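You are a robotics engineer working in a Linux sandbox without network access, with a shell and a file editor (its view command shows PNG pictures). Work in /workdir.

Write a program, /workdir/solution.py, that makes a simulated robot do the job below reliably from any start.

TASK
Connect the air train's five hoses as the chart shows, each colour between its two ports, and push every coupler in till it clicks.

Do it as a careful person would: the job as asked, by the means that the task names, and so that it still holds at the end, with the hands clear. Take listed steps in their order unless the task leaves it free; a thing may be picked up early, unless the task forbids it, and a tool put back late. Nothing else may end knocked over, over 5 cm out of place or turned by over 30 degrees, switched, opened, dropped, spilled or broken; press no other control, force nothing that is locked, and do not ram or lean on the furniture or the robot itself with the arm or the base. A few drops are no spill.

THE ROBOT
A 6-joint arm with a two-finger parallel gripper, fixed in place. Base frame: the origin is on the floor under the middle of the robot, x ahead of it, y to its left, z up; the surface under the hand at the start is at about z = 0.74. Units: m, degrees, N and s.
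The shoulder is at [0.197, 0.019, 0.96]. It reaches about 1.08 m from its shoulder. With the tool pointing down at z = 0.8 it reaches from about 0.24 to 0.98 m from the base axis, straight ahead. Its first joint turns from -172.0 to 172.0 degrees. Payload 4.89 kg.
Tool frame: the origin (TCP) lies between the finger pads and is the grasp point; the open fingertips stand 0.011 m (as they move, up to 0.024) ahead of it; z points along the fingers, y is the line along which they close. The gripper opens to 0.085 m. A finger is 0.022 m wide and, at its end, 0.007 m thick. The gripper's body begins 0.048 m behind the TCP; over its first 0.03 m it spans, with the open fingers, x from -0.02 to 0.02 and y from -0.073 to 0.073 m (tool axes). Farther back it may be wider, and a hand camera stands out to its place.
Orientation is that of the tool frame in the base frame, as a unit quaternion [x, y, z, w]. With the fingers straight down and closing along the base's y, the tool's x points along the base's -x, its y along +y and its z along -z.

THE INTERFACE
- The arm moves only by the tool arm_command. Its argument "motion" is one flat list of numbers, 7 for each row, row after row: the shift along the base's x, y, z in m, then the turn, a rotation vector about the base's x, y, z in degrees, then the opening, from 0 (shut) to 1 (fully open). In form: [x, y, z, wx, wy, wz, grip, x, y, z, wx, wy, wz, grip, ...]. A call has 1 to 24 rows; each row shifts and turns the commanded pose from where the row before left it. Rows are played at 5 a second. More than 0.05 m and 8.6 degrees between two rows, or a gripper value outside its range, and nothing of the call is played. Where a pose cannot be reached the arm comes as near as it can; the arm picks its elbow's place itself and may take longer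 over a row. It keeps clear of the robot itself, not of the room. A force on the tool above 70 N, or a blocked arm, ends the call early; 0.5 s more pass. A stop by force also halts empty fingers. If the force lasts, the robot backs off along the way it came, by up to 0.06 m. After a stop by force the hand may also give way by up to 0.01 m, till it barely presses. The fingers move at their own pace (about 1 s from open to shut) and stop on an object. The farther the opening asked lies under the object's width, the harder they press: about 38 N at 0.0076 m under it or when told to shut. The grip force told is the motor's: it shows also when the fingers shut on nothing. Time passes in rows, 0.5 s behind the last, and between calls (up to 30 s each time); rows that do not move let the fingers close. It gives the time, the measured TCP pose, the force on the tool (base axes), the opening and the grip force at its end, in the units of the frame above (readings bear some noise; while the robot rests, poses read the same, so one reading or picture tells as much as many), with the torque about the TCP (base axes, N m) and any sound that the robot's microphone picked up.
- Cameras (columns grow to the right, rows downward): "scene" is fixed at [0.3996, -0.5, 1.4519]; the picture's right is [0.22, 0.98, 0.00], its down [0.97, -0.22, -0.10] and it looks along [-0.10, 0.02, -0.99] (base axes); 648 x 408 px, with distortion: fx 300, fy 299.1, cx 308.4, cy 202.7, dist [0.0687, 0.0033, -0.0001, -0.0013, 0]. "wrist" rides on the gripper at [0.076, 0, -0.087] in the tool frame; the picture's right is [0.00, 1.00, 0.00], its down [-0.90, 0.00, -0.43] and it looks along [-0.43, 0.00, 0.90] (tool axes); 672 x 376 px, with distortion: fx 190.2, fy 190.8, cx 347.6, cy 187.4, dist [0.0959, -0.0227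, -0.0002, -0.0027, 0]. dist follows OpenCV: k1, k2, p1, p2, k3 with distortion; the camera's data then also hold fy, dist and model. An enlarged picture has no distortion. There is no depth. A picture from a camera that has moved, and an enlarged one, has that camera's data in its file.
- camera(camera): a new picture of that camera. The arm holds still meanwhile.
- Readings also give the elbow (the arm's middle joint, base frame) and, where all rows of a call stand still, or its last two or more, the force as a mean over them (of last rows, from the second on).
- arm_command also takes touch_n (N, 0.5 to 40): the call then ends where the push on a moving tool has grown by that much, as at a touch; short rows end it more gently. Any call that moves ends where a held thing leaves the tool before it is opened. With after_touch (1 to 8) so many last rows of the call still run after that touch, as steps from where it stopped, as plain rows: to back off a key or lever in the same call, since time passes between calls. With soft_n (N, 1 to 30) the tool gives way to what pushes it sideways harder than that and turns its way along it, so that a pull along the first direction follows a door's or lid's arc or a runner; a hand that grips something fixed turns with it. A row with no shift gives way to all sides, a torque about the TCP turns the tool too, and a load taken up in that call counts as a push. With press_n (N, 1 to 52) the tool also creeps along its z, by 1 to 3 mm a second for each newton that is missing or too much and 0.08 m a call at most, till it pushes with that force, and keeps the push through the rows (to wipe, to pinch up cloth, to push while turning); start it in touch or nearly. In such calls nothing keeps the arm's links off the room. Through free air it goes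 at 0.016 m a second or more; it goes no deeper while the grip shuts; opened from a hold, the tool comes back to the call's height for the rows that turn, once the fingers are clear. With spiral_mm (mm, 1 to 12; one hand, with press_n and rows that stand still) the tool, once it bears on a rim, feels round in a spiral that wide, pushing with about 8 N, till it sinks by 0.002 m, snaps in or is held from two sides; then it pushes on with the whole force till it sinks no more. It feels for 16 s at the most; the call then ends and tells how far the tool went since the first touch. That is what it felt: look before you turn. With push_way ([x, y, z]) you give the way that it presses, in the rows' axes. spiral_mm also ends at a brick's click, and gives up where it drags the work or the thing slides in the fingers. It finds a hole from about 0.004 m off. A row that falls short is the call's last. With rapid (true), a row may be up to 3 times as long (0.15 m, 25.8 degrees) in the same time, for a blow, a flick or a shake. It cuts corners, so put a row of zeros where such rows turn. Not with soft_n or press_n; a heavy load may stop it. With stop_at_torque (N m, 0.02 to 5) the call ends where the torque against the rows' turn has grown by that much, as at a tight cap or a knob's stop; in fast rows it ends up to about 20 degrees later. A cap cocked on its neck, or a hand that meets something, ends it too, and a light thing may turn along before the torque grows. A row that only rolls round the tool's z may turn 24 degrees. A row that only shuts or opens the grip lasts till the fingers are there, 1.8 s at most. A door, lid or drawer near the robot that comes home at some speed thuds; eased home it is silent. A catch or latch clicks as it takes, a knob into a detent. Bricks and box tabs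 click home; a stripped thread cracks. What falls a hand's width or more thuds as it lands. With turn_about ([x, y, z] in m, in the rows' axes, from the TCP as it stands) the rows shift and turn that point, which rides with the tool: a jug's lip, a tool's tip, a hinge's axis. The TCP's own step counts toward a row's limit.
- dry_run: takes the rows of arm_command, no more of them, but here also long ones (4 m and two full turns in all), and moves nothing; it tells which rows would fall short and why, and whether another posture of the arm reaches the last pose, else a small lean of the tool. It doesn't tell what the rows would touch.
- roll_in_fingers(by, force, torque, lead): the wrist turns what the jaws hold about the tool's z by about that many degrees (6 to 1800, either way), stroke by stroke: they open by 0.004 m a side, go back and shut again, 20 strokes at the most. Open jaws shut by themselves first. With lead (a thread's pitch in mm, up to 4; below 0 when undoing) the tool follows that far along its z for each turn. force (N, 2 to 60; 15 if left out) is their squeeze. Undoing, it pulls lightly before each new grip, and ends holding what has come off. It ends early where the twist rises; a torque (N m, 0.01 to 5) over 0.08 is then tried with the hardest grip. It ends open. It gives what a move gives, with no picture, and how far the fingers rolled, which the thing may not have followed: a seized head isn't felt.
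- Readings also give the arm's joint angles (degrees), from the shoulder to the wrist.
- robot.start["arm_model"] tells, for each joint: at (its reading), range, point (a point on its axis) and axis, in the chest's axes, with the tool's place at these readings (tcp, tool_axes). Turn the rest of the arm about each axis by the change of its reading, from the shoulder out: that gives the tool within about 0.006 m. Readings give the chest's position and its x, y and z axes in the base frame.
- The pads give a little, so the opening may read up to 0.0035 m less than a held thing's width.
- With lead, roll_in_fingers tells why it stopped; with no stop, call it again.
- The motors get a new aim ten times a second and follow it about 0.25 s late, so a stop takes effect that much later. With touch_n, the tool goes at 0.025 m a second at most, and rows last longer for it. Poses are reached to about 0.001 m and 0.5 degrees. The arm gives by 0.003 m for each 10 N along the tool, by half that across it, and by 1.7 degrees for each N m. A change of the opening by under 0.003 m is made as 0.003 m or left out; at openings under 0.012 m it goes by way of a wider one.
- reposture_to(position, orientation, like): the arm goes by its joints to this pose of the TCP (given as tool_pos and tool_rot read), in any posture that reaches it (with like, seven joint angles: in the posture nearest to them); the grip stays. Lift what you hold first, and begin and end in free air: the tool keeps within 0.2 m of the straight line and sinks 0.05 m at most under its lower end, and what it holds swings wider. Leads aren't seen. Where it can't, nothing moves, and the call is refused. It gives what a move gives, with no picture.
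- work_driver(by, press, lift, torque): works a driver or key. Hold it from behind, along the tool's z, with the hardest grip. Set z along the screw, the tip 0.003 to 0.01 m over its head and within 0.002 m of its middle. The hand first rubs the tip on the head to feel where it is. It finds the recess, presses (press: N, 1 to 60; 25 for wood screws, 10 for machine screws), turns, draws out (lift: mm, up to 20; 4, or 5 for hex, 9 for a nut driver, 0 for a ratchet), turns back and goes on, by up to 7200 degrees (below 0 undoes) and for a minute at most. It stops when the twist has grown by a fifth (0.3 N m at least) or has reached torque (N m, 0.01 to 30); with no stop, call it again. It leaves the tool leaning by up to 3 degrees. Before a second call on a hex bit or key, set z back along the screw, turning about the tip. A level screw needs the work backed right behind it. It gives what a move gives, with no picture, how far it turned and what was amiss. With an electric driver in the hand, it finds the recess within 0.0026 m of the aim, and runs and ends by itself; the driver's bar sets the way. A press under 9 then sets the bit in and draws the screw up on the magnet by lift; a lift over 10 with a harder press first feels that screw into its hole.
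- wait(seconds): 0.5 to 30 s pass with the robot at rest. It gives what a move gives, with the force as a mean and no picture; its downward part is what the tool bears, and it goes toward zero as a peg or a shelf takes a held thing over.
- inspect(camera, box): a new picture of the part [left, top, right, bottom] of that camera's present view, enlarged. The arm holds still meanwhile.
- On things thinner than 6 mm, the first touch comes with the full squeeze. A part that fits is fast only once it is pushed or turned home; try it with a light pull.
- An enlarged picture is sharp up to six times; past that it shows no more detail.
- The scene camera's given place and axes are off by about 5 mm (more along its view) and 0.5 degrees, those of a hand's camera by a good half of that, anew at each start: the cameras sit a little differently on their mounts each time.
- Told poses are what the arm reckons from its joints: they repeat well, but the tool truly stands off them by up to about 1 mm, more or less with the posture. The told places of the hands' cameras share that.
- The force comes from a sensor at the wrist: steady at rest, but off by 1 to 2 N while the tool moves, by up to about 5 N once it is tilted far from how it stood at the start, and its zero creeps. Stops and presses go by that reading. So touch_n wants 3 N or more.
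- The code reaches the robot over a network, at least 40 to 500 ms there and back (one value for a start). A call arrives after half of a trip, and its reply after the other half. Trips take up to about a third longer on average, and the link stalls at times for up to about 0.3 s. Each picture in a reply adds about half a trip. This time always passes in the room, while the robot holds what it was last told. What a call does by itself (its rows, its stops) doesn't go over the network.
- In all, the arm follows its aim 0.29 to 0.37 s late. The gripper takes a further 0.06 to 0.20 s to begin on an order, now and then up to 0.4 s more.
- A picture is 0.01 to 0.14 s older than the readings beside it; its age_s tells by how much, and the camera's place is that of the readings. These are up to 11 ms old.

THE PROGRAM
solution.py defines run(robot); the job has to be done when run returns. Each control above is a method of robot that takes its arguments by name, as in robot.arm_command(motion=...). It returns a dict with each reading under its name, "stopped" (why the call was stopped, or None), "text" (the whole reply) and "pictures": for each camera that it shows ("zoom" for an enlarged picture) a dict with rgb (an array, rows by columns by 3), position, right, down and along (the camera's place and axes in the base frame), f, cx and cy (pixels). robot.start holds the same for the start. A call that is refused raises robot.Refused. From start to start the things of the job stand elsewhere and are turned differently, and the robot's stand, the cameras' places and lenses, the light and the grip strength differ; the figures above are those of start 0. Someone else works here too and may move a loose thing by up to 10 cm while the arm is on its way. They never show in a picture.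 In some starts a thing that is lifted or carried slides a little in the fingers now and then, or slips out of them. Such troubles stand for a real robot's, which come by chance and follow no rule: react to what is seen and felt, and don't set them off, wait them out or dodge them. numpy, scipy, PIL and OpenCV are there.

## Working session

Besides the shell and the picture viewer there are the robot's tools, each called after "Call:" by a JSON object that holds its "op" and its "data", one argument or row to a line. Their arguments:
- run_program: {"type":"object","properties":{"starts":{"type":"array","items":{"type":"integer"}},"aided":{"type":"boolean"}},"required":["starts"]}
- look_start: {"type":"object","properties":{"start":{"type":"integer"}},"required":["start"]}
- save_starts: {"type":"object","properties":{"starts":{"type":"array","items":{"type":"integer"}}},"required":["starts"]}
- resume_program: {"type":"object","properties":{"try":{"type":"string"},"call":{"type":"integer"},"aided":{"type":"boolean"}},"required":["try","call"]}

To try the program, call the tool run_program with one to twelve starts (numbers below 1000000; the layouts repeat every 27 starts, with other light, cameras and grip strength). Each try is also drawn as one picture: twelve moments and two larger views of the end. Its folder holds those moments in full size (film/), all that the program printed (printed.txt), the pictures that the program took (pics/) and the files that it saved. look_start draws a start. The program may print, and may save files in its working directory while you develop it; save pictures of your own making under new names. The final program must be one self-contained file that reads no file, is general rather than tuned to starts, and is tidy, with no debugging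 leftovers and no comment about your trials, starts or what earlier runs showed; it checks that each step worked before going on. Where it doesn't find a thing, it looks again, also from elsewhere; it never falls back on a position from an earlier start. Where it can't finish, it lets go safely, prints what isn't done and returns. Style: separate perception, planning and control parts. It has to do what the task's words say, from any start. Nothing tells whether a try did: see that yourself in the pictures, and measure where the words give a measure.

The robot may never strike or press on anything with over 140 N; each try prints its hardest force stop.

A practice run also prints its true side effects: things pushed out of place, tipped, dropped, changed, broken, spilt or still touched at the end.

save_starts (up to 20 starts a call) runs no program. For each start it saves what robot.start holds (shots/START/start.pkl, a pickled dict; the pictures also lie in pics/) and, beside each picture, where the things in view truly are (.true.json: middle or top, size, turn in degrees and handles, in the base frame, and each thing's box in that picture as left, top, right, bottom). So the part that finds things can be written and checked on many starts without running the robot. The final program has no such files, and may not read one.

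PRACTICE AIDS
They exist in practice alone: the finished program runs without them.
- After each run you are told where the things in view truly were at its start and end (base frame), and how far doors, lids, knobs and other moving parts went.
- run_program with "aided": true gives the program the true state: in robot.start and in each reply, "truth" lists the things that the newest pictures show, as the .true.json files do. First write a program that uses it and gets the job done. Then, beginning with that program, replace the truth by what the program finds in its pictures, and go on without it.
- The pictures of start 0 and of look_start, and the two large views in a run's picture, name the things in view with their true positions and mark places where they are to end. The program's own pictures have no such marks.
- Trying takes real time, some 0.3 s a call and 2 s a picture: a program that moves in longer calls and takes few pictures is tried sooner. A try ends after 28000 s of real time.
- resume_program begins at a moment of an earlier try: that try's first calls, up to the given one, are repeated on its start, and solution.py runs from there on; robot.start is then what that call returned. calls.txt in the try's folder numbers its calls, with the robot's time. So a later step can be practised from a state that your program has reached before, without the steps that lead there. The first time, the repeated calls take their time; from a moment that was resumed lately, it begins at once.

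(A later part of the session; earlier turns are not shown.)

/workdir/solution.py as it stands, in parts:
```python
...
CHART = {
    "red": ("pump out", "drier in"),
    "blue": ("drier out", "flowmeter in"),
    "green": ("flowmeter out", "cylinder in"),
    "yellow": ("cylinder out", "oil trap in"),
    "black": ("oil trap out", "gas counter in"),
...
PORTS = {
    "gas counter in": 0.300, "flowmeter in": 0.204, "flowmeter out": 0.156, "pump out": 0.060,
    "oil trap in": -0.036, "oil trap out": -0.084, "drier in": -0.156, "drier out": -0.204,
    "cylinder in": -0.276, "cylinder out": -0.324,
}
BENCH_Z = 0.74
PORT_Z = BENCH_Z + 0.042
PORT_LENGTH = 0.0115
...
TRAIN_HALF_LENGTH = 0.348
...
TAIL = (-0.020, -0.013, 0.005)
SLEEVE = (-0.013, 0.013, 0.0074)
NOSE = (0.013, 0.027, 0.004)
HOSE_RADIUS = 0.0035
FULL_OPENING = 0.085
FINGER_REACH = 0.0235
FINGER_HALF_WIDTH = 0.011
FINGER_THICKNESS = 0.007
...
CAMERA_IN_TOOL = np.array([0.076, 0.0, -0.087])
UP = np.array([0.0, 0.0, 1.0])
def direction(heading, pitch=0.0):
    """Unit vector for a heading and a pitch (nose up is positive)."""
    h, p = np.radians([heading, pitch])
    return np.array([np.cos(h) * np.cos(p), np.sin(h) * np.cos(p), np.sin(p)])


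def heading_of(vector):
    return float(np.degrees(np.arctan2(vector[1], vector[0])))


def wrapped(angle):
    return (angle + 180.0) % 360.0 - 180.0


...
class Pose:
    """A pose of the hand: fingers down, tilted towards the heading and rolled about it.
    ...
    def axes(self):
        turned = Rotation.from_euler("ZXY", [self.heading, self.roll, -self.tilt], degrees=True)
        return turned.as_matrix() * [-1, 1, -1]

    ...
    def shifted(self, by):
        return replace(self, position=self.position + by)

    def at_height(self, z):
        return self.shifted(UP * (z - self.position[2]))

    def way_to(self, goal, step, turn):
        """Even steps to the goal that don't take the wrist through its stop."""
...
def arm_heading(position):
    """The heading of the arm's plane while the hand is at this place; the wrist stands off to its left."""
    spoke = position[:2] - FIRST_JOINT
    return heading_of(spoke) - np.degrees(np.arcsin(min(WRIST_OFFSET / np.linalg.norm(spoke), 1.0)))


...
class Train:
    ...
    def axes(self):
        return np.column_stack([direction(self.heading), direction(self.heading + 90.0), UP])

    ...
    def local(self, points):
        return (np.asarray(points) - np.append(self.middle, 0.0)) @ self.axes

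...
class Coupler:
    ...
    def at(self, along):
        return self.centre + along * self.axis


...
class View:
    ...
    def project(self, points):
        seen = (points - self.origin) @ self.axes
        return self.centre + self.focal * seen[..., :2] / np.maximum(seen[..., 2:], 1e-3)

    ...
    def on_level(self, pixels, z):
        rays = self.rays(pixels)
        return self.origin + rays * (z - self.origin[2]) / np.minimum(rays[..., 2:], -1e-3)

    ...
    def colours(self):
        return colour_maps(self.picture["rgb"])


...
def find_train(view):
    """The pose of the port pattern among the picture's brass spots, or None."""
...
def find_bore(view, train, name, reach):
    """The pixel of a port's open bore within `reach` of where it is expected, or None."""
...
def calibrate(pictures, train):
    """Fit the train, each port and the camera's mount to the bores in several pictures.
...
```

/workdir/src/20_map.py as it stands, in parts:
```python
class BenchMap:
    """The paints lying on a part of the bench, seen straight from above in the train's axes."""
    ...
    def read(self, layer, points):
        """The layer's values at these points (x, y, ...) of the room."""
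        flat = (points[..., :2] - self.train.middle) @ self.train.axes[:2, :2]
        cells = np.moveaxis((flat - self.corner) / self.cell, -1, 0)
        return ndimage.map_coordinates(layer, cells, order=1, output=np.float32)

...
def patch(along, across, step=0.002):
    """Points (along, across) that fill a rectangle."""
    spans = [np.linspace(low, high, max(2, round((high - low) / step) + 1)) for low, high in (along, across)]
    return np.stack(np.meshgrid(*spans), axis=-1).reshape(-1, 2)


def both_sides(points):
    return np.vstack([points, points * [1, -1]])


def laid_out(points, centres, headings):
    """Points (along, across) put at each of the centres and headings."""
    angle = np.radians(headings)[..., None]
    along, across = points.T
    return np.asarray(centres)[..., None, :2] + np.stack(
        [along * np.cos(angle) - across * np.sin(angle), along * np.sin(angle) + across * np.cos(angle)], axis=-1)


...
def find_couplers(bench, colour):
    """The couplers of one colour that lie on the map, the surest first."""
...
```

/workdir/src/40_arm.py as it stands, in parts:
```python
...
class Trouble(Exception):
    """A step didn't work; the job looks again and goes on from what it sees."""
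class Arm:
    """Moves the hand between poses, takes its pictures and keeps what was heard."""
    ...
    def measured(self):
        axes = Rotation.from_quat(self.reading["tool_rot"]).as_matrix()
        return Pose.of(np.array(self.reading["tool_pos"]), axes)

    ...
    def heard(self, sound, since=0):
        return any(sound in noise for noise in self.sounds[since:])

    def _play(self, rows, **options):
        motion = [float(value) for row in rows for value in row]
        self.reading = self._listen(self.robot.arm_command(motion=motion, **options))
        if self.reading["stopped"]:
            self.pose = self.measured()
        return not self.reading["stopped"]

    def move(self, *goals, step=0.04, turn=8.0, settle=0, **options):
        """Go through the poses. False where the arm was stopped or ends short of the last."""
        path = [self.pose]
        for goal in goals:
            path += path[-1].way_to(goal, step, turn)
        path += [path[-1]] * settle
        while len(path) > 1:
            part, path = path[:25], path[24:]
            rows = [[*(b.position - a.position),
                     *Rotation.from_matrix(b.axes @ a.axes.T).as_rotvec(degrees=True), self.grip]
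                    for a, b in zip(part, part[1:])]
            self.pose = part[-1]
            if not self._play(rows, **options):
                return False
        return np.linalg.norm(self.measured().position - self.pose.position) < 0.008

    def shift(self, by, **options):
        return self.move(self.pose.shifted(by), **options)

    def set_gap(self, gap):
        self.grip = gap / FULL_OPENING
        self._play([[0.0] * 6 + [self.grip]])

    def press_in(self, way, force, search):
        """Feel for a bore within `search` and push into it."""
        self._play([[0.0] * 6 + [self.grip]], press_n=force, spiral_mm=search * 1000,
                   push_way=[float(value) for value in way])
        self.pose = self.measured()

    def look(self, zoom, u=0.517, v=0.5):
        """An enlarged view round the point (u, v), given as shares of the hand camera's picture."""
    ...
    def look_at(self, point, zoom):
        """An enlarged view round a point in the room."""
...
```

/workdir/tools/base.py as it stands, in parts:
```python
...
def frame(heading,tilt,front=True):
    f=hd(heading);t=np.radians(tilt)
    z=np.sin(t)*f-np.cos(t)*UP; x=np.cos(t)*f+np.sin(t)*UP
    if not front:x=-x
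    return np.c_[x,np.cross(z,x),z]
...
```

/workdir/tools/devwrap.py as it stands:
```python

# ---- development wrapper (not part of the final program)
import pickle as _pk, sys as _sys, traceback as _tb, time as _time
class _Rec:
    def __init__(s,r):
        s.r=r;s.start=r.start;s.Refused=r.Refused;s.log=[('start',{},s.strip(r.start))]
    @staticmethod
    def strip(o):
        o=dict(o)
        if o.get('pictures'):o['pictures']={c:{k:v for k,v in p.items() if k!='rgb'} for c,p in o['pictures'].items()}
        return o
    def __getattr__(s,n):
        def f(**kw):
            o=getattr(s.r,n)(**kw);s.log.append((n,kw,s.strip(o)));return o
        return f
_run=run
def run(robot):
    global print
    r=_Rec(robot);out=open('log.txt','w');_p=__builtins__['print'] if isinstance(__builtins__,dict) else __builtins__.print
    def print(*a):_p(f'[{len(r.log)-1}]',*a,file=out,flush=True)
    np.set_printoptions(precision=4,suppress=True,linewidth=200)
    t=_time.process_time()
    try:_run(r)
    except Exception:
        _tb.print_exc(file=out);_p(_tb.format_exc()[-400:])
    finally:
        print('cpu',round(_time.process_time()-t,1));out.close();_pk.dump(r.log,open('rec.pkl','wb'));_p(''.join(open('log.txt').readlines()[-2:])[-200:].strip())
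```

```bash
cd /workdir; cat > src/25_fit.py <<'E'

def trace_hose(bench, coupler, length=0.22, step=0.005):
    """Follow a hose on the map from its coupler, also where other things cross it.
    Gives its points and their headings towards the coupler."""
    own = ndimage.gaussian_filter(bench.paint[coupler.colour], 0.0015 / bench.cell)
    guide = own + 0.5 * np.clip(bench.taken - bench.paint[coupler.colour], 0.0, 1.0)
    feeler = patch((0.003, 0.018), (-0.001, 0.001), 0.003)
    turns = np.arange(-32.0, 33.0, 4.0)
    point, heading = coupler.at(TAIL[0]), coupler.heading + 180.0
    trail, hidden = [], 0
    while len(trail) * step < length and hidden < 6:
        support = bench.read(guide, laid_out(feeler, point, heading + turns)).mean(axis=-1)
        if support.max() < 0.3:
            break
        heading += turns[np.argmax(support - 0.003 * np.abs(turns))]
        point = point + step * direction(heading)
        trail.append((point, heading + 180.0))
        hidden = 0 if bench.read(own, point[None])[0] > 0.4 else hidden + 1
    return trail


def silhouette_depths(origin, rays, coupler, parts):
    """How far inside the outline of each part (a cylinder on the coupler's axis) each ray passes."""
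    offset = origin - coupler.centre
    cosine = rays @ coupler.axis
    sine = np.sqrt(np.maximum(1.0 - cosine ** 2, 1e-4))
    aside = np.abs(np.cross(rays, coupler.axis) @ offset) / sine
    along = offset @ coupler.axis + cosine * (cosine * (offset @ coupler.axis) - rays @ offset) / sine ** 2
    depths = []
    for start, end, radius in parts:
        chord = np.sqrt(np.maximum(radius ** 2 - aside ** 2, 0.0)) * np.abs(cosine)
        depths.append(np.minimum(radius - aside, chord + sine * np.minimum(along - start, end - along)))
    return depths


class CouplerModel:
    """Compares the pixels round a coupler with what a coupler in a given pose would show."""
    STUB = (-0.034, TAIL[0], HOSE_RADIUS)

    def __init__(self, view, near, margin, with_nose=True):
        self.colour = near.colour
        self.origin = view.origin
        self.parts = [self.STUB, TAIL, SLEEVE] + [NOSE] * with_nose
        distance = (near.centre - view.origin) @ view.axes[:, 2]
        stride = max(1, round(0.0005 * view.focal / distance))
        self.pixel_mm = 1000 * stride * distance / view.focal
        pixels = np.stack(np.meshgrid(*[np.arange(0, size, stride) for size in view.size]), axis=-1).reshape(-1, 2)
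        rays = view.rays(pixels.astype(float))
        inside = np.max(silhouette_depths(self.origin, rays, near, self.parts[1:]), axis=0) > -margin
        if not with_nose:
            mouth = [(NOSE[0], NOSE[1], 0.014)]
            beside = silhouette_depths(self.origin, rays, near, mouth)[0] < 0
            inside &= beside | (near.colour != "yellow")
        self.rays, (columns, rows) = rays[inside], pixels[inside].T
        paints = {colour: layer[rows, columns] for colour, layer in view.colours.items()}
        self.brass = cv2.morphologyEx(view.colours["yellow"], cv2.MORPH_CLOSE, np.ones((5, 5)))[rows, columns]
        self.own = paints[near.colour]
        self.brass_counts = 1.0 if with_nose else beside[inside]
        self.open = 1.0 - np.clip(sum(paints[colour] for colour in ("red", "green", "blue")
                                      if colour != near.colour), 0.0, 1.0) * 0.7

    def drawn(self, coupler, blur, swell):
        """How much paint and how much brass each pixel would show."""
        depths = silhouette_depths(self.origin, self.rays, coupler, self.parts)
        eye = (self.origin - coupler.centre) @ coupler.axis
        paint, brass, free = 0.0, 0.0, 1.0
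        for part, depth in sorted(zip(self.parts, depths), key=lambda pair: abs(eye - np.mean(pair[0][:2]))):
            cover = free * expit((depth + swell) / blur)
            free = free - cover
            paint, brass = (paint, brass + cover) if part in (TAIL, NOSE) else (paint + cover, brass)
        return paint, brass

    def errors(self, coupler, blur, swell=0.0):
        paint, brass = self.drawn(coupler, blur, swell)
        if self.colour == "yellow":
            errors = [paint + brass - self.brass]
        elif self.colour == "black":
            errors = [(brass - self.brass) * self.brass_counts, 0.5 * paint * (1.0 - self.own)]
        else:
            errors = [(brass - self.brass) * self.brass_counts, paint - self.own]
        return (np.array(errors) * self.open).ravel() * self.pixel_mm

    def agreement(self, coupler):
        """The share of the coupler that shows as it should."""
        paint, brass = self.drawn(coupler, 0.0003, 0.0)
        paint_seen = np.sum(paint * self.own) / max(np.sum(paint), 1.0)
        brass_seen = np.sum(brass * self.brass) / max(np.sum(brass), 1.0)
        return float(min(paint_seen + 0.15, brass_seen)) * (np.sum(paint) * self.pixel_mm ** 2 > 150)


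def nudged(coupler, change):
    """The coupler shifted (along, to the left, up) and turned (heading, pitch)."""
    along, left, up, heading, pitch = change[:5]
    shift = along * direction(coupler.heading) + left * direction(coupler.heading + 90.0) + up * UP
    return replace(coupler, centre=coupler.centre + shift,
                   heading=coupler.heading + heading, pitch=coupler.pitch + pitch)


def fit_coupler(view, guess, spread, starts=((0, 0, 0, 0, 0),), with_nose=True):
    """Refine a coupler's pose in a close view. `spread` tells how far each of the five
    figures of nudged() may be off, `starts` where to begin. Its score is its agreement."""
    spread, starts = np.append(spread, 0.0003), np.array(starts, float)
    model = CouplerModel(view, guess, 0.005 + np.abs(starts[:, :3]).max(), with_nose)
    if len(model.rays) < 100:
        return replace(guess, score=0.0)
    costs = [np.sum(model.errors(nudged(guess, start), 0.001) ** 2) + np.sum((start / spread[:5]) ** 2)
             for start in starts]
    scaled = np.append(starts[np.argmin(costs)], 0.0) / spread
    for blur, margin in ((0.0008, 0.004), (0.0003, 0.002)):
        model = CouplerModel(view, nudged(guess, scaled * spread), margin, with_nose)
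        scaled = least_squares(
            lambda x: np.append(model.errors(nudged(guess, x * spread), blur, x[5] * spread[5]), x),
            scaled, max_nfev=25).x
    fitted = nudged(guess, scaled * spread)
    return replace(fitted, score=model.agreement(fitted))


def fit_lying(view, guess):
    return fit_coupler(view, guess, (0.005, 0.003, 0.0005, 6.0, 1.0))


def fit_held(view, guess):
    starts = [(along, 0, up, 0, pitch) for along in np.arange(-0.009, 0.0091, 0.003)
              for up in (-0.004, 0.0, 0.004) for pitch in (-20, -10, 0, 10, 20)]
    return fit_coupler(view, guess, (0.004, 0.0015, 0.0012, 0.7, 4.0), starts)


def port_state(view, train, name, colour):
    """'empty', 'home', 'partly in' or 'unclear'."""
    if find_bore(view, train, name, 0.004) is not None:
        return "empty"
    home = Coupler(colour, train.port(name) - SLEEVE[1] * train.axes[:, 0], train.heading)
    fitted = fit_coupler(view, home, (0.006, 0.001, 0.0003, 2.0, 1.0),
                         [(-out, 0, 0, 0, 0) for out in np.arange(0, 0.013, 0.002)], with_nose=False)
    out = (home.centre - fitted.centre) @ train.axes[:, 0]
    print("   port", name, round(out * 1e3, 1), round(fitted.score, 2))  # DEV
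    if fitted.score < 0.5:
        return "unclear"
    return "home" if out < 0.0022 else "partly in"

E
cat > src/30_plan.py <<'E'

# ----------------------------------------------------------------------------
# 3. Planning
# ----------------------------------------------------------------------------

GRASP_TILT = 12.0
GRASP_SETBACK = 0.002
GRASP_GAP = 0.022
HOSE_GAP = 0.017
TIP_CLEARANCE = 0.0006
BENCH_DEPTH = 0.33

HAND_OUTLINE = np.array(
    [(x * side, y * flank, z) for side in (-1, 1) for flank in (-1, 1) for x, y, z in (
        (0.011, 0.019, 0.0235), (0.011, 0.025, 0.0), (0.014, 0.036, -0.022), (0.02, 0.052, -0.042),
        (0.02, 0.066, -0.058), (0.02, 0.066, -0.078))]
    + [(*(radius * direction(turn)[:2]), z) for turn in range(0, 360, 30)
       for radius, z in ((0.04, -0.09), (0.045, -0.16), (0.06, -0.22), (0.06, -0.3))]
    + [CAMERA_IN_TOOL + 0.022 * np.array([x, y, z]) for x in (-1, 1) for y in (-1, 1) for z in (-1, 1)])


def room_to_train(pose, train, plugged=()):
    """How far the hand could go towards the train before it touches a unit or a plugged coupler."""
    ahead, left, z = train.local(pose.position + HAND_OUTLINE @ pose.axes.T).T
    front = np.where(np.abs(z - PORT_Z) < 0.016, 0.0, PORT_LENGTH)
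    for name in plugged:
        front[(np.abs(z - PORT_Z) < 0.014) & (np.abs(left - PORTS[name]) < 0.025)] = TAIL[0] - SLEEVE[1]
    front[(np.abs(left) > TRAIN_HALF_LENGTH + 0.03) | (z > BENCH_Z + 0.34)] = 0.1
    return float(np.min(front - ahead))


def route(start, goal, train, lowest=0.0):
    """Poses from start to goal that rise over `lowest` first and keep off the train."""
    high_start = start.at_height(max(start.position[2], lowest))
    high_goal = goal.at_height(max(goal.position[2], lowest))
    way = [high_start] + high_start.way_to(high_goal, 0.035, 7.0)
    short = [max(0.02 - room_to_train(pose, train), 0.0) for pose in way]
    short = ndimage.maximum_filter1d(short, 3)
    return [pose.shifted(-by * train.axes[:, 0]) for pose, by in zip(way, short)] + [goal]


def pinch_pose(point, heading, tilt):
    """The hand with its fingertips just over the bench and its pads on both sides of the point."""
    turn = wrapped(heading - arm_heading(point))
    pose = Pose(point, heading + np.clip(turn, -170.0, 170.0) - turn, tilt)
    lowest = FINGER_REACH * np.cos(np.radians(tilt)) + FINGER_HALF_WIDTH * abs(np.sin(np.radians(tilt)))
    rise = BENCH_Z + TIP_CLEARANCE + lowest - point[2]
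    return pose.shifted(pose.axes[:, 2] * rise / pose.axes[2, 2])


@dataclass
class Pinch:
    """A way to take hold, and what lies in the fingers' way."""
    pose: Pose
    gap: float
    blockers: set
    room: float


def obstacle_layers(bench):
    """The map's paints without the shadows that line the coloured things."""
    coloured = np.clip(bench.taken - bench.paint["black"], 0.0, 1.0) > 0.5
    lining = ndimage.distance_transform_edt(~coloured) * bench.cell < 0.0045
    return {**bench.paint, "black": bench.paint["black"] * ~lining, "unseen": ~bench.seen}


def plan_pinch(bench, layers, point, heading, radius, gap, tilt, plugged):
    """The pinch of a round thing, set off to the side where that keeps the fingers clear."""
    play = gap / 2 - radius - 0.0015
    fingers = both_sides(patch((-0.013, 0.013), (gap / 2, gap / 2 + FINGER_THICKNESS + 0.001), 0.001))
    best = None
    for aside in (0.0, -play / 2, play / 2, -play, play):
        swept = np.vstack([fingers + [0, aside],
                           both_sides(patch((-0.011, 0.011), (radius + 0.0035, gap / 2), 0.001))])
        swept = swept[np.abs(swept[:, 1]) > radius + 0.003]
        points = laid_out(swept, point, heading)
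        covered = {name: float(np.sum(bench.read(layer, points) > 0.6)) for name, layer in layers.items()}
        cost = sum(covered.values()) + 2000 * abs(aside)
        if best is None or cost < best[0]:
            best = cost, aside, {name for name, area in covered.items() if area > 16}
    _, aside, blockers = best
    pose = pinch_pose(point + aside * direction(heading + 90.0), heading, tilt)
    room = room_to_train(pose, bench.train, plugged)
    if room < 0.004:
        blockers.add("train")
    if bench.train.local(point)[0] < 0.012 - BENCH_DEPTH:
        blockers.add("edge")
    return Pinch(pose, gap, blockers, room)


def plan_grasp(bench, layers, coupler, plugged):
    return plan_pinch(bench, layers, coupler.at(-GRASP_SETBACK), coupler.heading,
                      SLEEVE[2], GRASP_GAP, GRASP_TILT, plugged)


def plan_hose_pinch(bench, layers, coupler, plugged, shunned=()):
    """The clear pinch on a coupler's hose nearest to it: (pinch, hose length between them), or None."""
    trail = trace_hose(bench, coupler)
    options = []
    for index in range(3, len(trail) - 2):
        point = np.append(trail[index][0][:2], BENCH_Z + HOSE_RADIUS)
        heading = heading_of(trail[index - 2][0] - trail[index + 2][0])
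        own = bench.read(bench.paint[coupler.colour], laid_out(patch((-0.01, 0.01), (-0.001, 0.001)), point, heading))
        if own.mean() < 0.8 or any(np.linalg.norm(point[:2] - place[:2]) < 0.015 for place in shunned):
            continue
        for flip in (0.0, 180.0):
            pinch = plan_pinch(bench, layers, point, heading + flip, HOSE_RADIUS, HOSE_GAP, 0.0, plugged)
            if not pinch.blockers:
                options.append((index + 8 * (flip > 0), pinch, 0.005 * (index + 1) - TAIL[0], flip))
    return min(options, key=lambda option: option[0])[1:] if options else None


def clear_place(bench, layers, coupler, anchor):
    """A free place to lay a coupler, near where it is and within its hose's reach of `anchor`."""
    taken = np.any([layer > 0.5 for layer in layers.values()], axis=0)
    free = ndimage.distance_transform_edt(~taken) * bench.cell
    ahead, left = np.meshgrid(np.arange(-0.27, -0.10, 0.005), np.arange(-0.42, 0.42, 0.005))
    places = bench.train.place(0, 0, BENCH_Z + SLEEVE[2]) + np.column_stack(
        [ahead.ravel(), left.ravel()]) @ bench.train.axes[:, :2].T
    worth = (np.minimum(bench.read(free, places), 0.045) - 0.12 * np.linalg.norm(places - coupler.centre, axis=1)
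             - np.maximum(np.linalg.norm(places, axis=1) - 1.14, 0.0))
    if anchor is not None:
        worth -= np.maximum(np.linalg.norm(places - anchor, axis=1) - 0.40, 0.0)
    return places[np.argmax(worth)]


def assign_ports(couplers, open_ports):
    """Pairs (coupler, port) for one hose's loose ends, such that the hose won't cross itself."""
    ports = sorted(open_ports, key=PORTS.get)
    if len(couplers) == 2 and len(ports) == 2:
        left = np.cross(UP, couplers[0].axis + couplers[1].axis)
        return list(zip(sorted(couplers, key=lambda coupler: coupler.centre @ left), ports))
    return [(coupler, port) for coupler in couplers for port in ports]


def choose_end(bench, loose, plugged, failures):
    """The next (coupler, port, grasp). A begun hose comes first, then those near the train,
    over which the others would come to lie; an end waits while a loose hose is in its way."""
    layers = obstacle_layers(bench)
    unfinished = {colour for colour, ports in CHART.items() if not set(ports) <= set(plugged)}
    options = []
    for colour, couplers in loose.items():
        open_ports = [port for port in CHART[colour] if port not in plugged]
        depth = -np.mean([bench.train.local(coupler.centre)[0] for coupler in couplers])
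        ends = [(coupler, port, plan_grasp(bench, layers, coupler, plugged))
                for coupler, port in assign_ports(couplers, open_ports)]
        waits = [bool(grasp.blockers) and grasp.blockers <= unfinished - {colour} for _, _, grasp in ends]
        for (coupler, port, grasp), waiting in zip(ends, waits):
            cost = (depth - 0.5 * (len(open_ports) == 1) + 1.0 * waiting + 0.1 * any(waits)
                    + 0.03 * bool(grasp.blockers) + 0.15 * failures[colour]
                    + 0.03 * np.linalg.norm(coupler.centre - bench.train.port(port)))
            options.append((cost, coupler, port, grasp))
    return min(options, key=lambda option: option[0])[1:]


@dataclass
class Hold:
    """How a coupler sits in the hand: its sleeve's middle and its axis in the tool frame."""
    colour: str
    centre: np.ndarray
    axis: np.ndarray

    @staticmethod
    def of(coupler, pose):
        return Hold(coupler.colour, (coupler.centre - pose.position) @ pose.axes, coupler.axis @ pose.axes)

    def coupler(self, pose):
        axis = pose.axes @ self.axis
        return Coupler(self.colour, pose.position + pose.axes @ self.centre,
                       heading_of(axis), float(np.degrees(np.arcsin(axis[2]))))

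    @property
    def level_tilt(self):
        """The hand's tilt at which the coupler lies level."""
        return float(np.degrees(np.arctan2(self.axis[2], -self.axis[0])))

    def pose_for(self, point, along, heading):
        """The pose that brings the coupler's point `along` its axis to `point`, as level as may be."""
        pose = Pose(point, heading, float(np.clip(self.level_tilt, 7.0, 24.0)))
        return pose.shifted(-pose.axes @ (self.centre + along * self.axis))

    @property
    def fit_to_push(self):
        """Deep enough between the pads, with the sleeve's front free and not too far from level."""
        front = self.centre + SLEEVE[1] * self.axis
        return (3.0 < self.level_tilt < 28.0 and -0.023 < front[0] < -0.0105
                and self.centre[2] < FINGER_REACH - 0.0005)

E
cat > src/50_job.py <<'E'

# ----------------------------------------------------------------------------
# 5. The job's steps
# ----------------------------------------------------------------------------

CARRY_Z = BENCH_Z + 0.085
TRAVEL_Z = BENCH_Z + 0.11
PUSH_FORCE = 22.0
MOST_ROUNDS = 45
COLOUR_OF = {port: colour for colour, ports in CHART.items() for port in ports}


class Job:
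    def __init__(self, robot):
        self.arm = Arm(robot)
        self.train = None
        self.bench = None
        self.plugged = set()
        self.failures = dict.fromkeys(CHART, 0)
        self.failed_pinches = []
        self.awkward = []
        self.sounds_checked = 0

    # Getting about and looking

    def go(self, goal, lowest=TRAVEL_Z, **options):
        if not self.arm.move(*route(self.arm.pose, goal, self.train, lowest), **options):
            raise Trouble("the arm didn't get where it should")

    def view_ports(self, left, turn=0.0, distance=0.09, height=0.175, tilt=30.0):
        """A view of the ports round `left`, from `turn` degrees off their axis."""
        middle = self.train.place(0.0, left, PORT_Z)
        heading = self.train.heading + turn
        pose = Pose(middle - distance * direction(heading), heading, tilt).at_height(BENCH_Z + height)
        self.arm.move(*route(self.arm.pose, pose, self.train, TRAVEL_Z), settle=2)
        return self.arm.look_at(middle, 2.0)

    def locate_train(self):
        """Look round for the row of ports, then measure it and the camera from near by."""
        facing = np.clip(heading_of(self.arm.pose.position), -55.0, 55.0)
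        for azimuth in sorted(facing + np.arange(-90.0, 91.0, 30.0), key=lambda a: abs(a - facing) + 0.2 * abs(a)):
            if abs(azimuth) > 100.0:
                continue
            self.arm.move(Pose(0.47 * direction(azimuth) + 1.09 * UP, azimuth, 20.0), settle=1)
            self.train = find_train(self.arm.look(1.0))
            if self.train is None:
                continue
            pictures = [self.view_ports(*place).picture for place in (
                (0.19, 0.0), (0.11, -42.0, 0.13), (-0.03, 0.0, 0.06, 0.12, 28.0), (-0.13, 42.0, 0.13), (-0.22, 0.0))]
            fitted = calibrate(pictures, self.train)
            if fitted:
                self.train, self.arm.mount = fitted
                print("train", self.train, self.arm.mount)  # DEV
                return
            self.arm.move(self.arm.pose.shifted(-0.1 * self.train.axes[:, 0]).at_height(1.09))
        raise Trouble("the air train wasn't found")

    def survey(self, left=0.0, ahead=-0.095):
        """Map the bench from above. Gives the loose couplers of each unfinished hose."""
        self.arm.move(*route(self.arm.pose, Pose(self.train.place(ahead, left, BENCH_Z + 0.345),
                                                 self.train.heading, -8.0), self.train, TRAVEL_Z), settle=1)
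        views = [self.arm.look(2.0, u, 0.31) for u in (0.28, 0.755)]
        self.bench = BenchMap(views, self.train, (-0.42, 0.01), (-0.62, 0.62))
        loose = {}
        for colour, ports in CHART.items():
            missing = len(set(ports) - self.plugged)
            found = self.lying_couplers(self.bench, views[0], colour)[:missing] if missing else []
            if found:
                loose[colour] = found
        return loose

    def lying_couplers(self, bench, view, colour):
        """The couplers on the map, without the plugged ones that the view casts on it."""
        sleeves = [self.train.port(name) - SLEEVE[1] * self.train.axes[:, 0] for name in self.plugged]
        casts = [view.on_level(view.project(sleeve), BENCH_Z + 0.006) for sleeve in sleeves]
        return [coupler for coupler in find_couplers(bench, colour)
                if all(np.linalg.norm(coupler.centre - cast) > 0.02 for cast in casts)]

    def close_map(self, point, zoom, reach):
        view = self.arm.look_at(point, zoom)
        ahead, left, _ = self.train.local(point)
        return view, BenchMap([view], self.train, (ahead - reach, ahead + reach), (left - reach, left + reach))

    def hover(self, pose, height=0.075):
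        """Stand over a pinch, with its place in view between the camera and the fingers."""
        over = pose.shifted(height * UP + 0.012 * direction(pose.heading))
        short = max(0.015 - room_to_train(over, self.train), 0.0)
        self.go(over.shifted(-short * self.train.axes[:, 0]), settle=2)

    # Taking hold

    def pinch(self, pinch, width):
        """Go down with the fingers just open enough and close on a thing of this width."""
        arm = self.arm
        if abs(arm.gap - pinch.gap) > 0.002:
            arm.set_gap(pinch.gap)
        if not arm.move(pinch.pose.shifted(0.05 * UP), pinch.pose.shifted(0.018 * UP), settle=1):
            raise Trouble("the hand didn't get over the pinch")
        arm.move(pinch.pose, step=0.003, touch_n=5.0)
        short = arm.measured().position[2] - pinch.pose.position[2]
        if short < 0.003:
            arm.set_gap(0.0)
        print("   pinch", round(short * 1e3, 1), arm.gap, arm.force)  # DEV
        if short >= 0.003 or not -0.003 < arm.gap - width < 0.0015:
            self.failed_pinches.append(pinch.pose.position)
            raise Trouble("the fingers met something else")

    def take(self, coupler, grasp):
        """Look at a coupler closely and grip its sleeve. None where the fingers have no room."""
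        self.arm.grip = GRASP_GAP / FULL_OPENING
        self.hover(grasp.pose)
        view, bench = self.close_map(coupler.centre, 2.6, 0.075)
        near = [other for other in self.lying_couplers(bench, view, coupler.colour)
                if np.linalg.norm(other.centre - coupler.centre) < 0.02 and other.axis @ coupler.axis > 0.8]
        if not near:
            raise Trouble(f"the {coupler.colour} coupler isn't where it was")
        coupler = fit_lying(view, min(near, key=lambda other: np.linalg.norm(other.centre - coupler.centre)))
        grasp = plan_grasp(bench, obstacle_layers(bench), coupler, self.plugged)
        print("   close", coupler, grasp.blockers, round(grasp.room, 3))  # DEV
        if grasp.blockers or coupler.score < 0.6:
            return None
        self.pinch(grasp, 2 * SLEEVE[2])
        pose = self.arm.measured()
        hold = Hold.of(replace(coupler, heading=pose.heading), pose)
        hold.centre[1] = 0.0
        return hold

    def anchor(self, colour):
        """The port in which this hose's other end sits, if it does."""
        return next((self.train.port(name) for name in CHART[colour] if name in self.plugged), None)

    def draw_clear(self, coupler):
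        """Lift a hemmed-in coupler by its hose and lay it down in a free place."""
        arm, layers = self.arm, obstacle_layers(self.bench)
        plan = plan_hose_pinch(self.bench, layers, coupler, self.plugged, self.failed_pinches)
        if plan is None:
            raise Trouble(f"there is no room to take the {coupler.colour} hose")
        pinch, length, flip = plan
        place = clear_place(self.bench, layers, coupler, self.anchor(coupler.colour))
        arm.grip = HOSE_GAP / FULL_OPENING
        self.hover(pinch.pose)
        view, bench = self.close_map(pinch.pose.at_height(BENCH_Z).position, 2.2, 0.075)
        pinch = refit_hose_pinch(bench, pinch, coupler.colour, self.plugged)
        print("   hose", pinch, length, flip, self.train.local(place))  # DEV
        if pinch is None:
            self.failed_pinches.append(plan[0].pose.position)
            raise Trouble(f"the {coupler.colour} hose can't be taken there")
        self.pinch(pinch, 2 * HOSE_RADIUS)
        heading = pinch.pose.heading - flip
        down = pinch_pose(place - length * direction(heading), pinch.pose.heading, 0.0).shifted(0.006 * UP)
        down = down.shifted(-max(0.02 - room_to_train(down, self.train), 0.0) * self.train.axes[:, 0])
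        lift = min(length + 0.03, 0.15)
        over = down.shifted(lift * UP + 0.6 * length * direction(heading))
        self.go(over, lowest=over.position[2], step=0.02)
        arm.move(down.shifted(0.015 * UP), step=0.015)
        arm.move(down, step=0.004, touch_n=5.0)
        self.let_go()

    def let_go(self):
        self.arm.set_gap(0.026)
        self.arm.move(self.arm.pose.at_height(max(TRAVEL_Z, self.arm.pose.position[2])))

    def lay_down(self, hold):
        """Put the held coupler on a free place on the bench."""
        coupler = hold.coupler(self.arm.pose)
        place = clear_place(self.bench, obstacle_layers(self.bench), coupler, self.anchor(hold.colour))
        down = pinch_pose(place, self.arm.pose.heading, GRASP_TILT)
        self.go(down.shifted(0.03 * UP), lowest=CARRY_Z, step=0.025)
        self.arm.move(down, step=0.004, touch_n=4.0)
        self.let_go()

    # Plugging in

    def check_hold(self, hold):
        """Measure how the coupler sits in the hand now."""
        if self.arm.gap < 2 * SLEEVE[2] - 0.003:
            raise Trouble(f"the {hold.colour} coupler slipped out")
        view = self.arm.look(3.6, v=0.63)
        pose = self.arm.measured()
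        fitted = fit_held(view, hold.coupler(pose))
        seen = Hold.of(fitted, pose)
        print("   held", (seen.centre * 1e3).round(1), round(seen.level_tilt, 1), "was", (hold.centre * 1e3).round(1), round(hold.level_tilt, 1), round(fitted.score, 2), self.arm.force)  # DEV
        return seen if fitted.score > 0.55 else None

    def push_home(self):
        """Push the held coupler into the port before it. True where it snapped in."""
        mark = len(self.arm.sounds)
        self.arm.press_in(self.train.axes[:, 0], PUSH_FORCE, 0.005)
        print("   push", self.arm.sounds[mark:], self.arm.reading.get("the tool went since the first touch", np.zeros(3)) @ self.train.axes * 1e3, self.arm.reading["stopped"][18:40] if self.arm.reading["stopped"] else None)  # DEV
        return self.arm.heard("snap", mark)

    def plug(self, hold, port):
        """Carry the held coupler to its port and push it in till it snaps."""
        arm, ahead = self.arm, self.train.axes[:, 0]
        mouth = self.train.port(port)
        self.go(hold.pose_for(mouth - 0.028 * ahead, NOSE[1], self.train.heading), lowest=CARRY_Z, step=0.025, settle=1)
        for _ in range(3):
            seen = self.check_hold(hold)
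            if seen is None or not seen.fit_to_push:
                break
            hold = seen
            if not arm.move(hold.pose_for(mouth - 0.012 * ahead, NOSE[1], self.train.heading),
                            hold.pose_for(mouth - 0.003 * ahead, NOSE[1], self.train.heading), step=0.008):
                break
            if self.push_home():
                print("   at", self.train.local(hold.coupler(arm.measured()).at(SLEEVE[1]) - mouth + self.train.place(0, 0, 0)) * 1e3)  # DEV
                self.plugged.add(port)
                self.let_go()
                self.check_ports([port])
                return
            arm.move(arm.pose.shifted(-0.02 * ahead), step=0.005)
            arm.move(hold.pose_for(mouth - 0.028 * ahead, NOSE[1], self.train.heading), settle=1)
        self.lay_down(hold)
        raise Trouble(f"the {hold.colour} coupler didn't go into {port} and was laid down")

    def reseat(self, port):
        """Grip a coupler that sits loosely in its port and push it home."""
        arm, ahead = self.arm, self.train.axes[:, 0]
        level = Coupler(COLOUR_OF[port], np.append(self.train.middle, BENCH_Z + SLEEVE[2]), self.train.heading)
        hold = Hold.of(level, pinch_pose(level.at(-0.006), self.train.heading, GRASP_TILT))
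        pose = hold.pose_for(self.train.port(port), SLEEVE[1], self.train.heading)
        arm.grip = 0.028 / FULL_OPENING
        self.go(pose.shifted(0.03 * UP - 0.008 * ahead))
        if arm.move(pose, step=0.004, touch_n=5.0):
            arm.set_gap(0.0)
            self.push_home()
        self.let_go()

    def check_ports(self, ports):
        """Look at these ports, and keep as plugged only those whose couplers are home."""
        self.sounds_checked = len(self.arm.sounds)
        for port in sorted(ports, key=PORTS.get):
            for attempt in range(4):
                state = port_state(self.view_port(port, (0.0, 0.0, -25.0, 25.0)[attempt]),
                                   self.train, port, COLOUR_OF[port])
                if state == "partly in":
                    self.reseat(port)
                elif state != "unclear":
                    break
            if state in ("home", "partly in"):
                self.plugged.add(port)
            elif state == "empty":
                self.plugged.discard(port)

    def view_port(self, port, turn):
        mouth = self.train.port(port)
        heading = self.train.heading + turn
        self.go(Pose(mouth - 0.022 * direction(heading), heading, GRASP_TILT).at_height(TRAVEL_Z + 0.01), settle=1)
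        return self.arm.look_at(mouth - 0.015 * self.train.axes[:, 0], 4.0)

    # The whole job

    def find_loose(self):
        for left, ahead in ((0.0, -0.095), (0.22, -0.13), (-0.22, -0.13), (0.0, -0.22)):
            loose = self.survey(left, ahead)
            if loose:
                return loose
        self.check_ports(PORTS)
        return None

    def next_end(self):
        loose = self.find_loose()
        if not loose:
            return
        coupler, port, grasp = choose_end(self.bench, loose, self.plugged, self.failures)
        print("end", coupler.colour, port, self.train.local(coupler.centre)[:2], round(wrapped(coupler.heading - self.train.heading)), round(coupler.score, 2), grasp.blockers, {c: len(v) for c, v in loose.items()})  # DEV
        try:
            failed_here = any(np.linalg.norm(place[:2] - grasp.pose.position[:2]) < 0.012
                              for place in self.failed_pinches)
            hold = None if failed_here or grasp.blockers & {"train", "edge"} else self.take(coupler, grasp)
            if hold is None:
                self.draw_clear(coupler)
            else:
                self.plug(hold, port)
        except Trouble as trouble:
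            print(f"Trying again: {trouble}.")
            self.failures[coupler.colour] += 1
            self.let_go()

    def work(self):
        self.locate_train()
        for _ in range(MOST_ROUNDS):
            if len(self.plugged) < len(PORTS):
                self.next_end()
            if len(self.plugged) == len(PORTS) or self.arm.heard("pop", self.sounds_checked):
                self.check_ports(self.plugged)
            if len(self.plugged) == len(PORTS):
                return

    def withdraw(self):
        self.let_go()
        if self.train is not None:
            rest = Pose(self.train.place(-0.2, 0.0, BENCH_Z + 0.28), self.train.heading)
            self.arm.move(*route(self.arm.pose, rest, self.train, TRAVEL_Z))


def run(robot):
    job = Job(robot)
    try:
        job.work()
    except (Trouble, robot.Refused) as trouble:
        print(f"Stopped: {trouble}.")
    job.withdraw()
    undone = [f"{COLOUR_OF[port]} to {port}" for port in PORTS if port not in job.plugged]
    print("Not done: " + ", ".join(undone) + "." if undone else "All five hoses are connected and clicked home.")
E
python3 - <<'E'
s=open('src/30_plan.py').read()
s=s.replace('def clear_place','''def refit_hose_pinch(bench, pinch, colour, plugged):
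    """The planned pinch set on the hose as a close map shows it; None where it isn't clear."""
    pose, layers = pinch.pose, obstacle_layers(bench)
    own = ndimage.gaussian_filter(bench.paint[colour], 0.002 / bench.cell)
    asides, turns = np.arange(-0.008, 0.0081, 0.0005), np.arange(-20.0, 21.0, 2.5)
    for along in (0.0, -0.006, 0.006, -0.012, 0.012):
        middles = pose.position + along * direction(pose.heading) + asides[:, None] * direction(pose.heading + 90.0)
        support = bench.read(own, laid_out(patch((-0.012, 0.012), (-0.001, 0.001)), middles[:, None],
                                           pose.heading + turns[None])).mean(axis=-1)
        support -= 5.0 * np.abs(asides)[:, None]
        index, turn = np.unravel_index(support.argmax(), support.shape)
        point = np.append(middles[index][:2], BENCH_Z + HOSE_RADIUS)
        pinch = plan_pinch(bench, layers, point, pose.heading + turns[turn], HOSE_RADIUS, HOSE_GAP, 0.0, plugged)
        if support.max() > 0.7 and not pinch.blockers:
            return pinch
    return None


def clear_place''')
open('src/30_plan.py','w').write(s)
s=open('src/40_arm.py').read()
a=s.index('    def move(');b=s.index('    def shift(')
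s=s[:a]+'''    def move(self, *goals, step=0.04, turn=8.0, settle=0, **options):
        """Go through the poses. False where the arm was stopped or ends off the last one."""
        for attempt in range(2):
            path = [self.pose]
            for goal in goals[-1:] if attempt else goals:
                path += path[-1].way_to(goal, step, turn)
            path += [path[-1]] * settle
            while len(path) > 1:
                part, path = path[:25], path[24:]
                rows = [[*(b.position - a.position),
                         *Rotation.from_matrix(b.axes @ a.axes.T).as_rotvec(degrees=True), self.grip]
                        for a, b in zip(part, part[1:])]
                self.pose = part[-1]
                if not self._play(rows, **options):
                    return False
            there = self.measured()
            off = np.linalg.norm(there.position - self.pose.position)
            askew = np.degrees(Rotation.from_matrix(there.axes @ self.pose.axes.T).magnitude())
            if off < 0.002 + 0.0004 * np.linalg.norm(self.force) and askew < 1.5:
                return True
            print("   off", round(off * 1e3, 1), round(askew, 1), self.force, self.reading["joint angles"])  # DEV
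            self.pose = there
            if np.linalg.norm(self.force) > 8.0:
                break
        return False

'''+s[b:]
open('src/40_arm.py','w').write(s)
E
cat > tools/build.sh <<'E'
#!/bin/bash
cd /workdir
if [ "$1" = final ]; then cat src/*.py | grep -v '# DEV$' > solution.py; else cat src/*.py $1 tools/devwrap.py > solution.py; fi
python3 -m py_compile solution.py
E
chmod +x tools/build.sh; tools/build.sh
```

```text
(no output)
```

Call:
{"op": "run_program", "data": {
  "starts": [5,0,9],
  "aided": true
}}

```text
start 5: the program ran to its end; ended at 980 s after 531 calls; force stops 0; side effects: none; picture: runs/011_start5/film.png
truly, at the start (base frame, m): red hose middle [0.581, -0.213, 0.744]; red coupler middle [0.435, -0.277, 0.747], turned -60.0 degrees; red coupler middle [0.457, -0.313, 0.747], turned 123.0 degrees; blue hose middle [0.179, -0.42, 0.744]; blue coupler middle [0.295, -0.311, 0.747], turned -55.0 degrees; blue coupler middle [0.32, -0.345, 0.747], turned 126.0 degrees; green hose middle [0.723, -0.193, 0.744]; green coupler middle [0.591, -0.282, 0.747], turned 132.0 degrees; green coupler middle [0.619, -0.313, 0.747], turned -49.0 degrees; yellow hose middle [0.314, -0.548, 0.744]; yellow coupler middle [0.398, -0.413, 0.747], turned -42.0 degrees; yellow coupler middle [0.43, -0.439, 0.747], turned 142.0 degrees; black hose middle [0.469, -0.115, 0.744]; black coupler middle [0.347, -0.218, 0.747], turned 138.0 degrees; black coupler middle [0.378, -0.246, 0.747], turned -43.0 degrees
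truly, at the end (base frame, m): red hose middle [0.337, -0.416, 0.765]; red coupler middle [0.43, -0.522, 0.782], turned -133.0 degrees; red coupler middle [0.522, -0.369, 0.749], turned -126.0 degrees; blue hose middle [0.497, -0.223, 0.759]; blue coupler middle [0.684, -0.269, 0.782], turned 46.0 degrees; blue coupler middle [0.447, -0.42, 0.785], turned 74.0 degrees; green hose middle [0.305, -0.425, 0.752]; green coupler middle [0.345, -0.607, 0.782], turned -109.0 degrees; green coupler middle [0.506, -0.393, 0.748], turned 128.0 degrees; yellow hose middle [0.31, -0.443, 0.759]; yellow coupler middle [0.514, -0.438, 0.781], turned -176.0 degrees; yellow coupler middle [0.311, -0.641, 0.782], turned 56.0 degrees; black hose middle [0.531, -0.251, 0.761]; black coupler middle [0.48, -0.472, 0.781], turned -112.0 degrees; black coupler middle [0.752, -0.201, 0.782], turned -132.0 degrees
[531] Not done: green to flowmeter out, red to pump out, blue to drier out.
[531] cpu 75.9

start 0: the program ran to its end; ended at 859 s after 489 calls; force stops 0; side effects: none; picture: runs/011_start0/film.png
truly, at the start (base frame, m): red hose middle [0.571, -0.2, 0.745]; red coupler middle [0.456, -0.31, 0.747], turned -43.0 degrees; red coupler middle [0.47, -0.318, 0.747], turned -44.0 degrees; blue hose middle [0.256, -0.474, 0.744]; blue coupler middle [0.301, -0.321, 0.747], turned -24.0 degrees; blue coupler middle [0.339, -0.338, 0.747], turned 156.0 degrees; green hose middle [0.613, -0.241, 0.745]; green coupler middle [0.519, -0.371, 0.747], turned -29.0 degrees; green coupler middle [0.552, -0.386, 0.747], turned -31.0 degrees; yellow hose middle [0.283, -0.606, 0.744]; yellow coupler middle [0.412, -0.512, 0.747], turned -63.0 degrees; yellow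 coupler middle [0.432, -0.549, 0.747], turned 120.0 degrees; black hose middle [0.591, -0.044, 0.744]; black coupler middle [0.484, -0.163, 0.747], turned 146.0 degrees; black coupler middle [0.519, -0.187, 0.747], turned -35.0 degrees
truly, at the end (base frame, m): red hose middle [0.458, -0.364, 0.762]; red coupler middle [0.465, -0.558, 0.782], turned -9.0 degrees; red coupler middle [0.618, -0.405, 0.782], turned 44.0 degrees; blue hose middle [0.481, -0.376, 0.778]; blue coupler middle [0.719, -0.304, 0.782], turned 44.0 degrees; blue coupler middle [0.431, -0.592, 0.782], turned 39.0 degrees; green hose middle [0.456, -0.413, 0.765]; green coupler middle [0.38, -0.641, 0.782], turned 41.0 degrees; green coupler middle [0.684, -0.337, 0.782], turned 44.0 degrees; yellow hose middle [0.378, -0.479, 0.785]; yellow coupler middle [0.549, -0.473, 0.782], turned 154.0 degrees; yellow coupler middle [0.346, -0.676, 0.782], turned 44.0 degrees; black hose middle [0.602, -0.065, 0.705]; black coupler middle [0.787, -0.236, 0.782], turned 45.0 degrees
[489] Not done: black to oil trap out.
[489] cpu 61.4

start 9: the program ran to its end; ended at 718 s after 435 calls; force stops 1, the hardest at 78 N; side effects: none; picture: runs/011_start9/film.png
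truly, at the start (base frame, m): red hose middle [0.665, -0.355, 0.744]; red coupler middle [0.594, -0.47, 0.747], turned 125.0 degrees; red coupler middle [0.616, -0.506, 0.747], turned -75.0 degrees; blue hose middle [0.312, -0.569, 0.744]; blue coupler middle [0.361, -0.417, 0.747], turned -26.0 degrees; blue coupler middle [0.399, -0.436, 0.747], turned 155.0 degrees; green hose middle [0.801, -0.234, 0.744]; green coupler middle [0.687, -0.345, 0.747], turned 142.0 degrees; green coupler middle [0.72, -0.371, 0.747], turned -38.0 degrees; yellow hose middle [0.391, -0.666, 0.744]; yellow coupler middle [0.476, -0.532, 0.747], turned -42.0 degrees; yellow coupler middle [0.508, -0.559, 0.747], turned 141.0 degrees; black hose middle [0.585, -0.26, 0.744]; black coupler middle [0.498, -0.393, 0.747], turned 155.0 degrees; black coupler middle [0.535, -0.411, 0.747], turned -26.0 degrees
truly, at the end (base frame, m): red hose middle [0.495, -0.473, 0.759]; red coupler middle [0.536, -0.629, 0.782], turned -9.0 degrees; red coupler middle [0.688, -0.476, 0.782], turned -134.0 degrees; blue hose middle [0.427, -0.503, 0.767]; blue coupler middle [0.28, -0.38, 0.735], turned -175.0 degrees; blue coupler middle [0.538, -0.35, 0.749], turned 143.0 degrees; green hose middle [0.526, -0.484, 0.766]; green coupler middle [0.451, -0.713, 0.782], turned -108.0 degrees; green coupler middle [0.755, -0.409, 0.782], turned -119.0 degrees; yellow hose middle [0.465, -0.5, 0.755]; yellow coupler middle [0.614, -0.54, 0.781], turned -158.0 degrees; yellow coupler middle [0.571, -0.588, 0.751], turned -62.0 degrees; black hose middle [0.5, -0.445, 0.752]; black coupler middle [0.586, -0.578, 0.781], turned -48.0 degrees; black coupler middle [0.589, -0.571, 0.747], turned -156.0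 degrees
[435] Not done: black to gas counter in, blue to flowmeter in, blue to drier out, yellow to cylinder out.
[435] cpu 72.0
```

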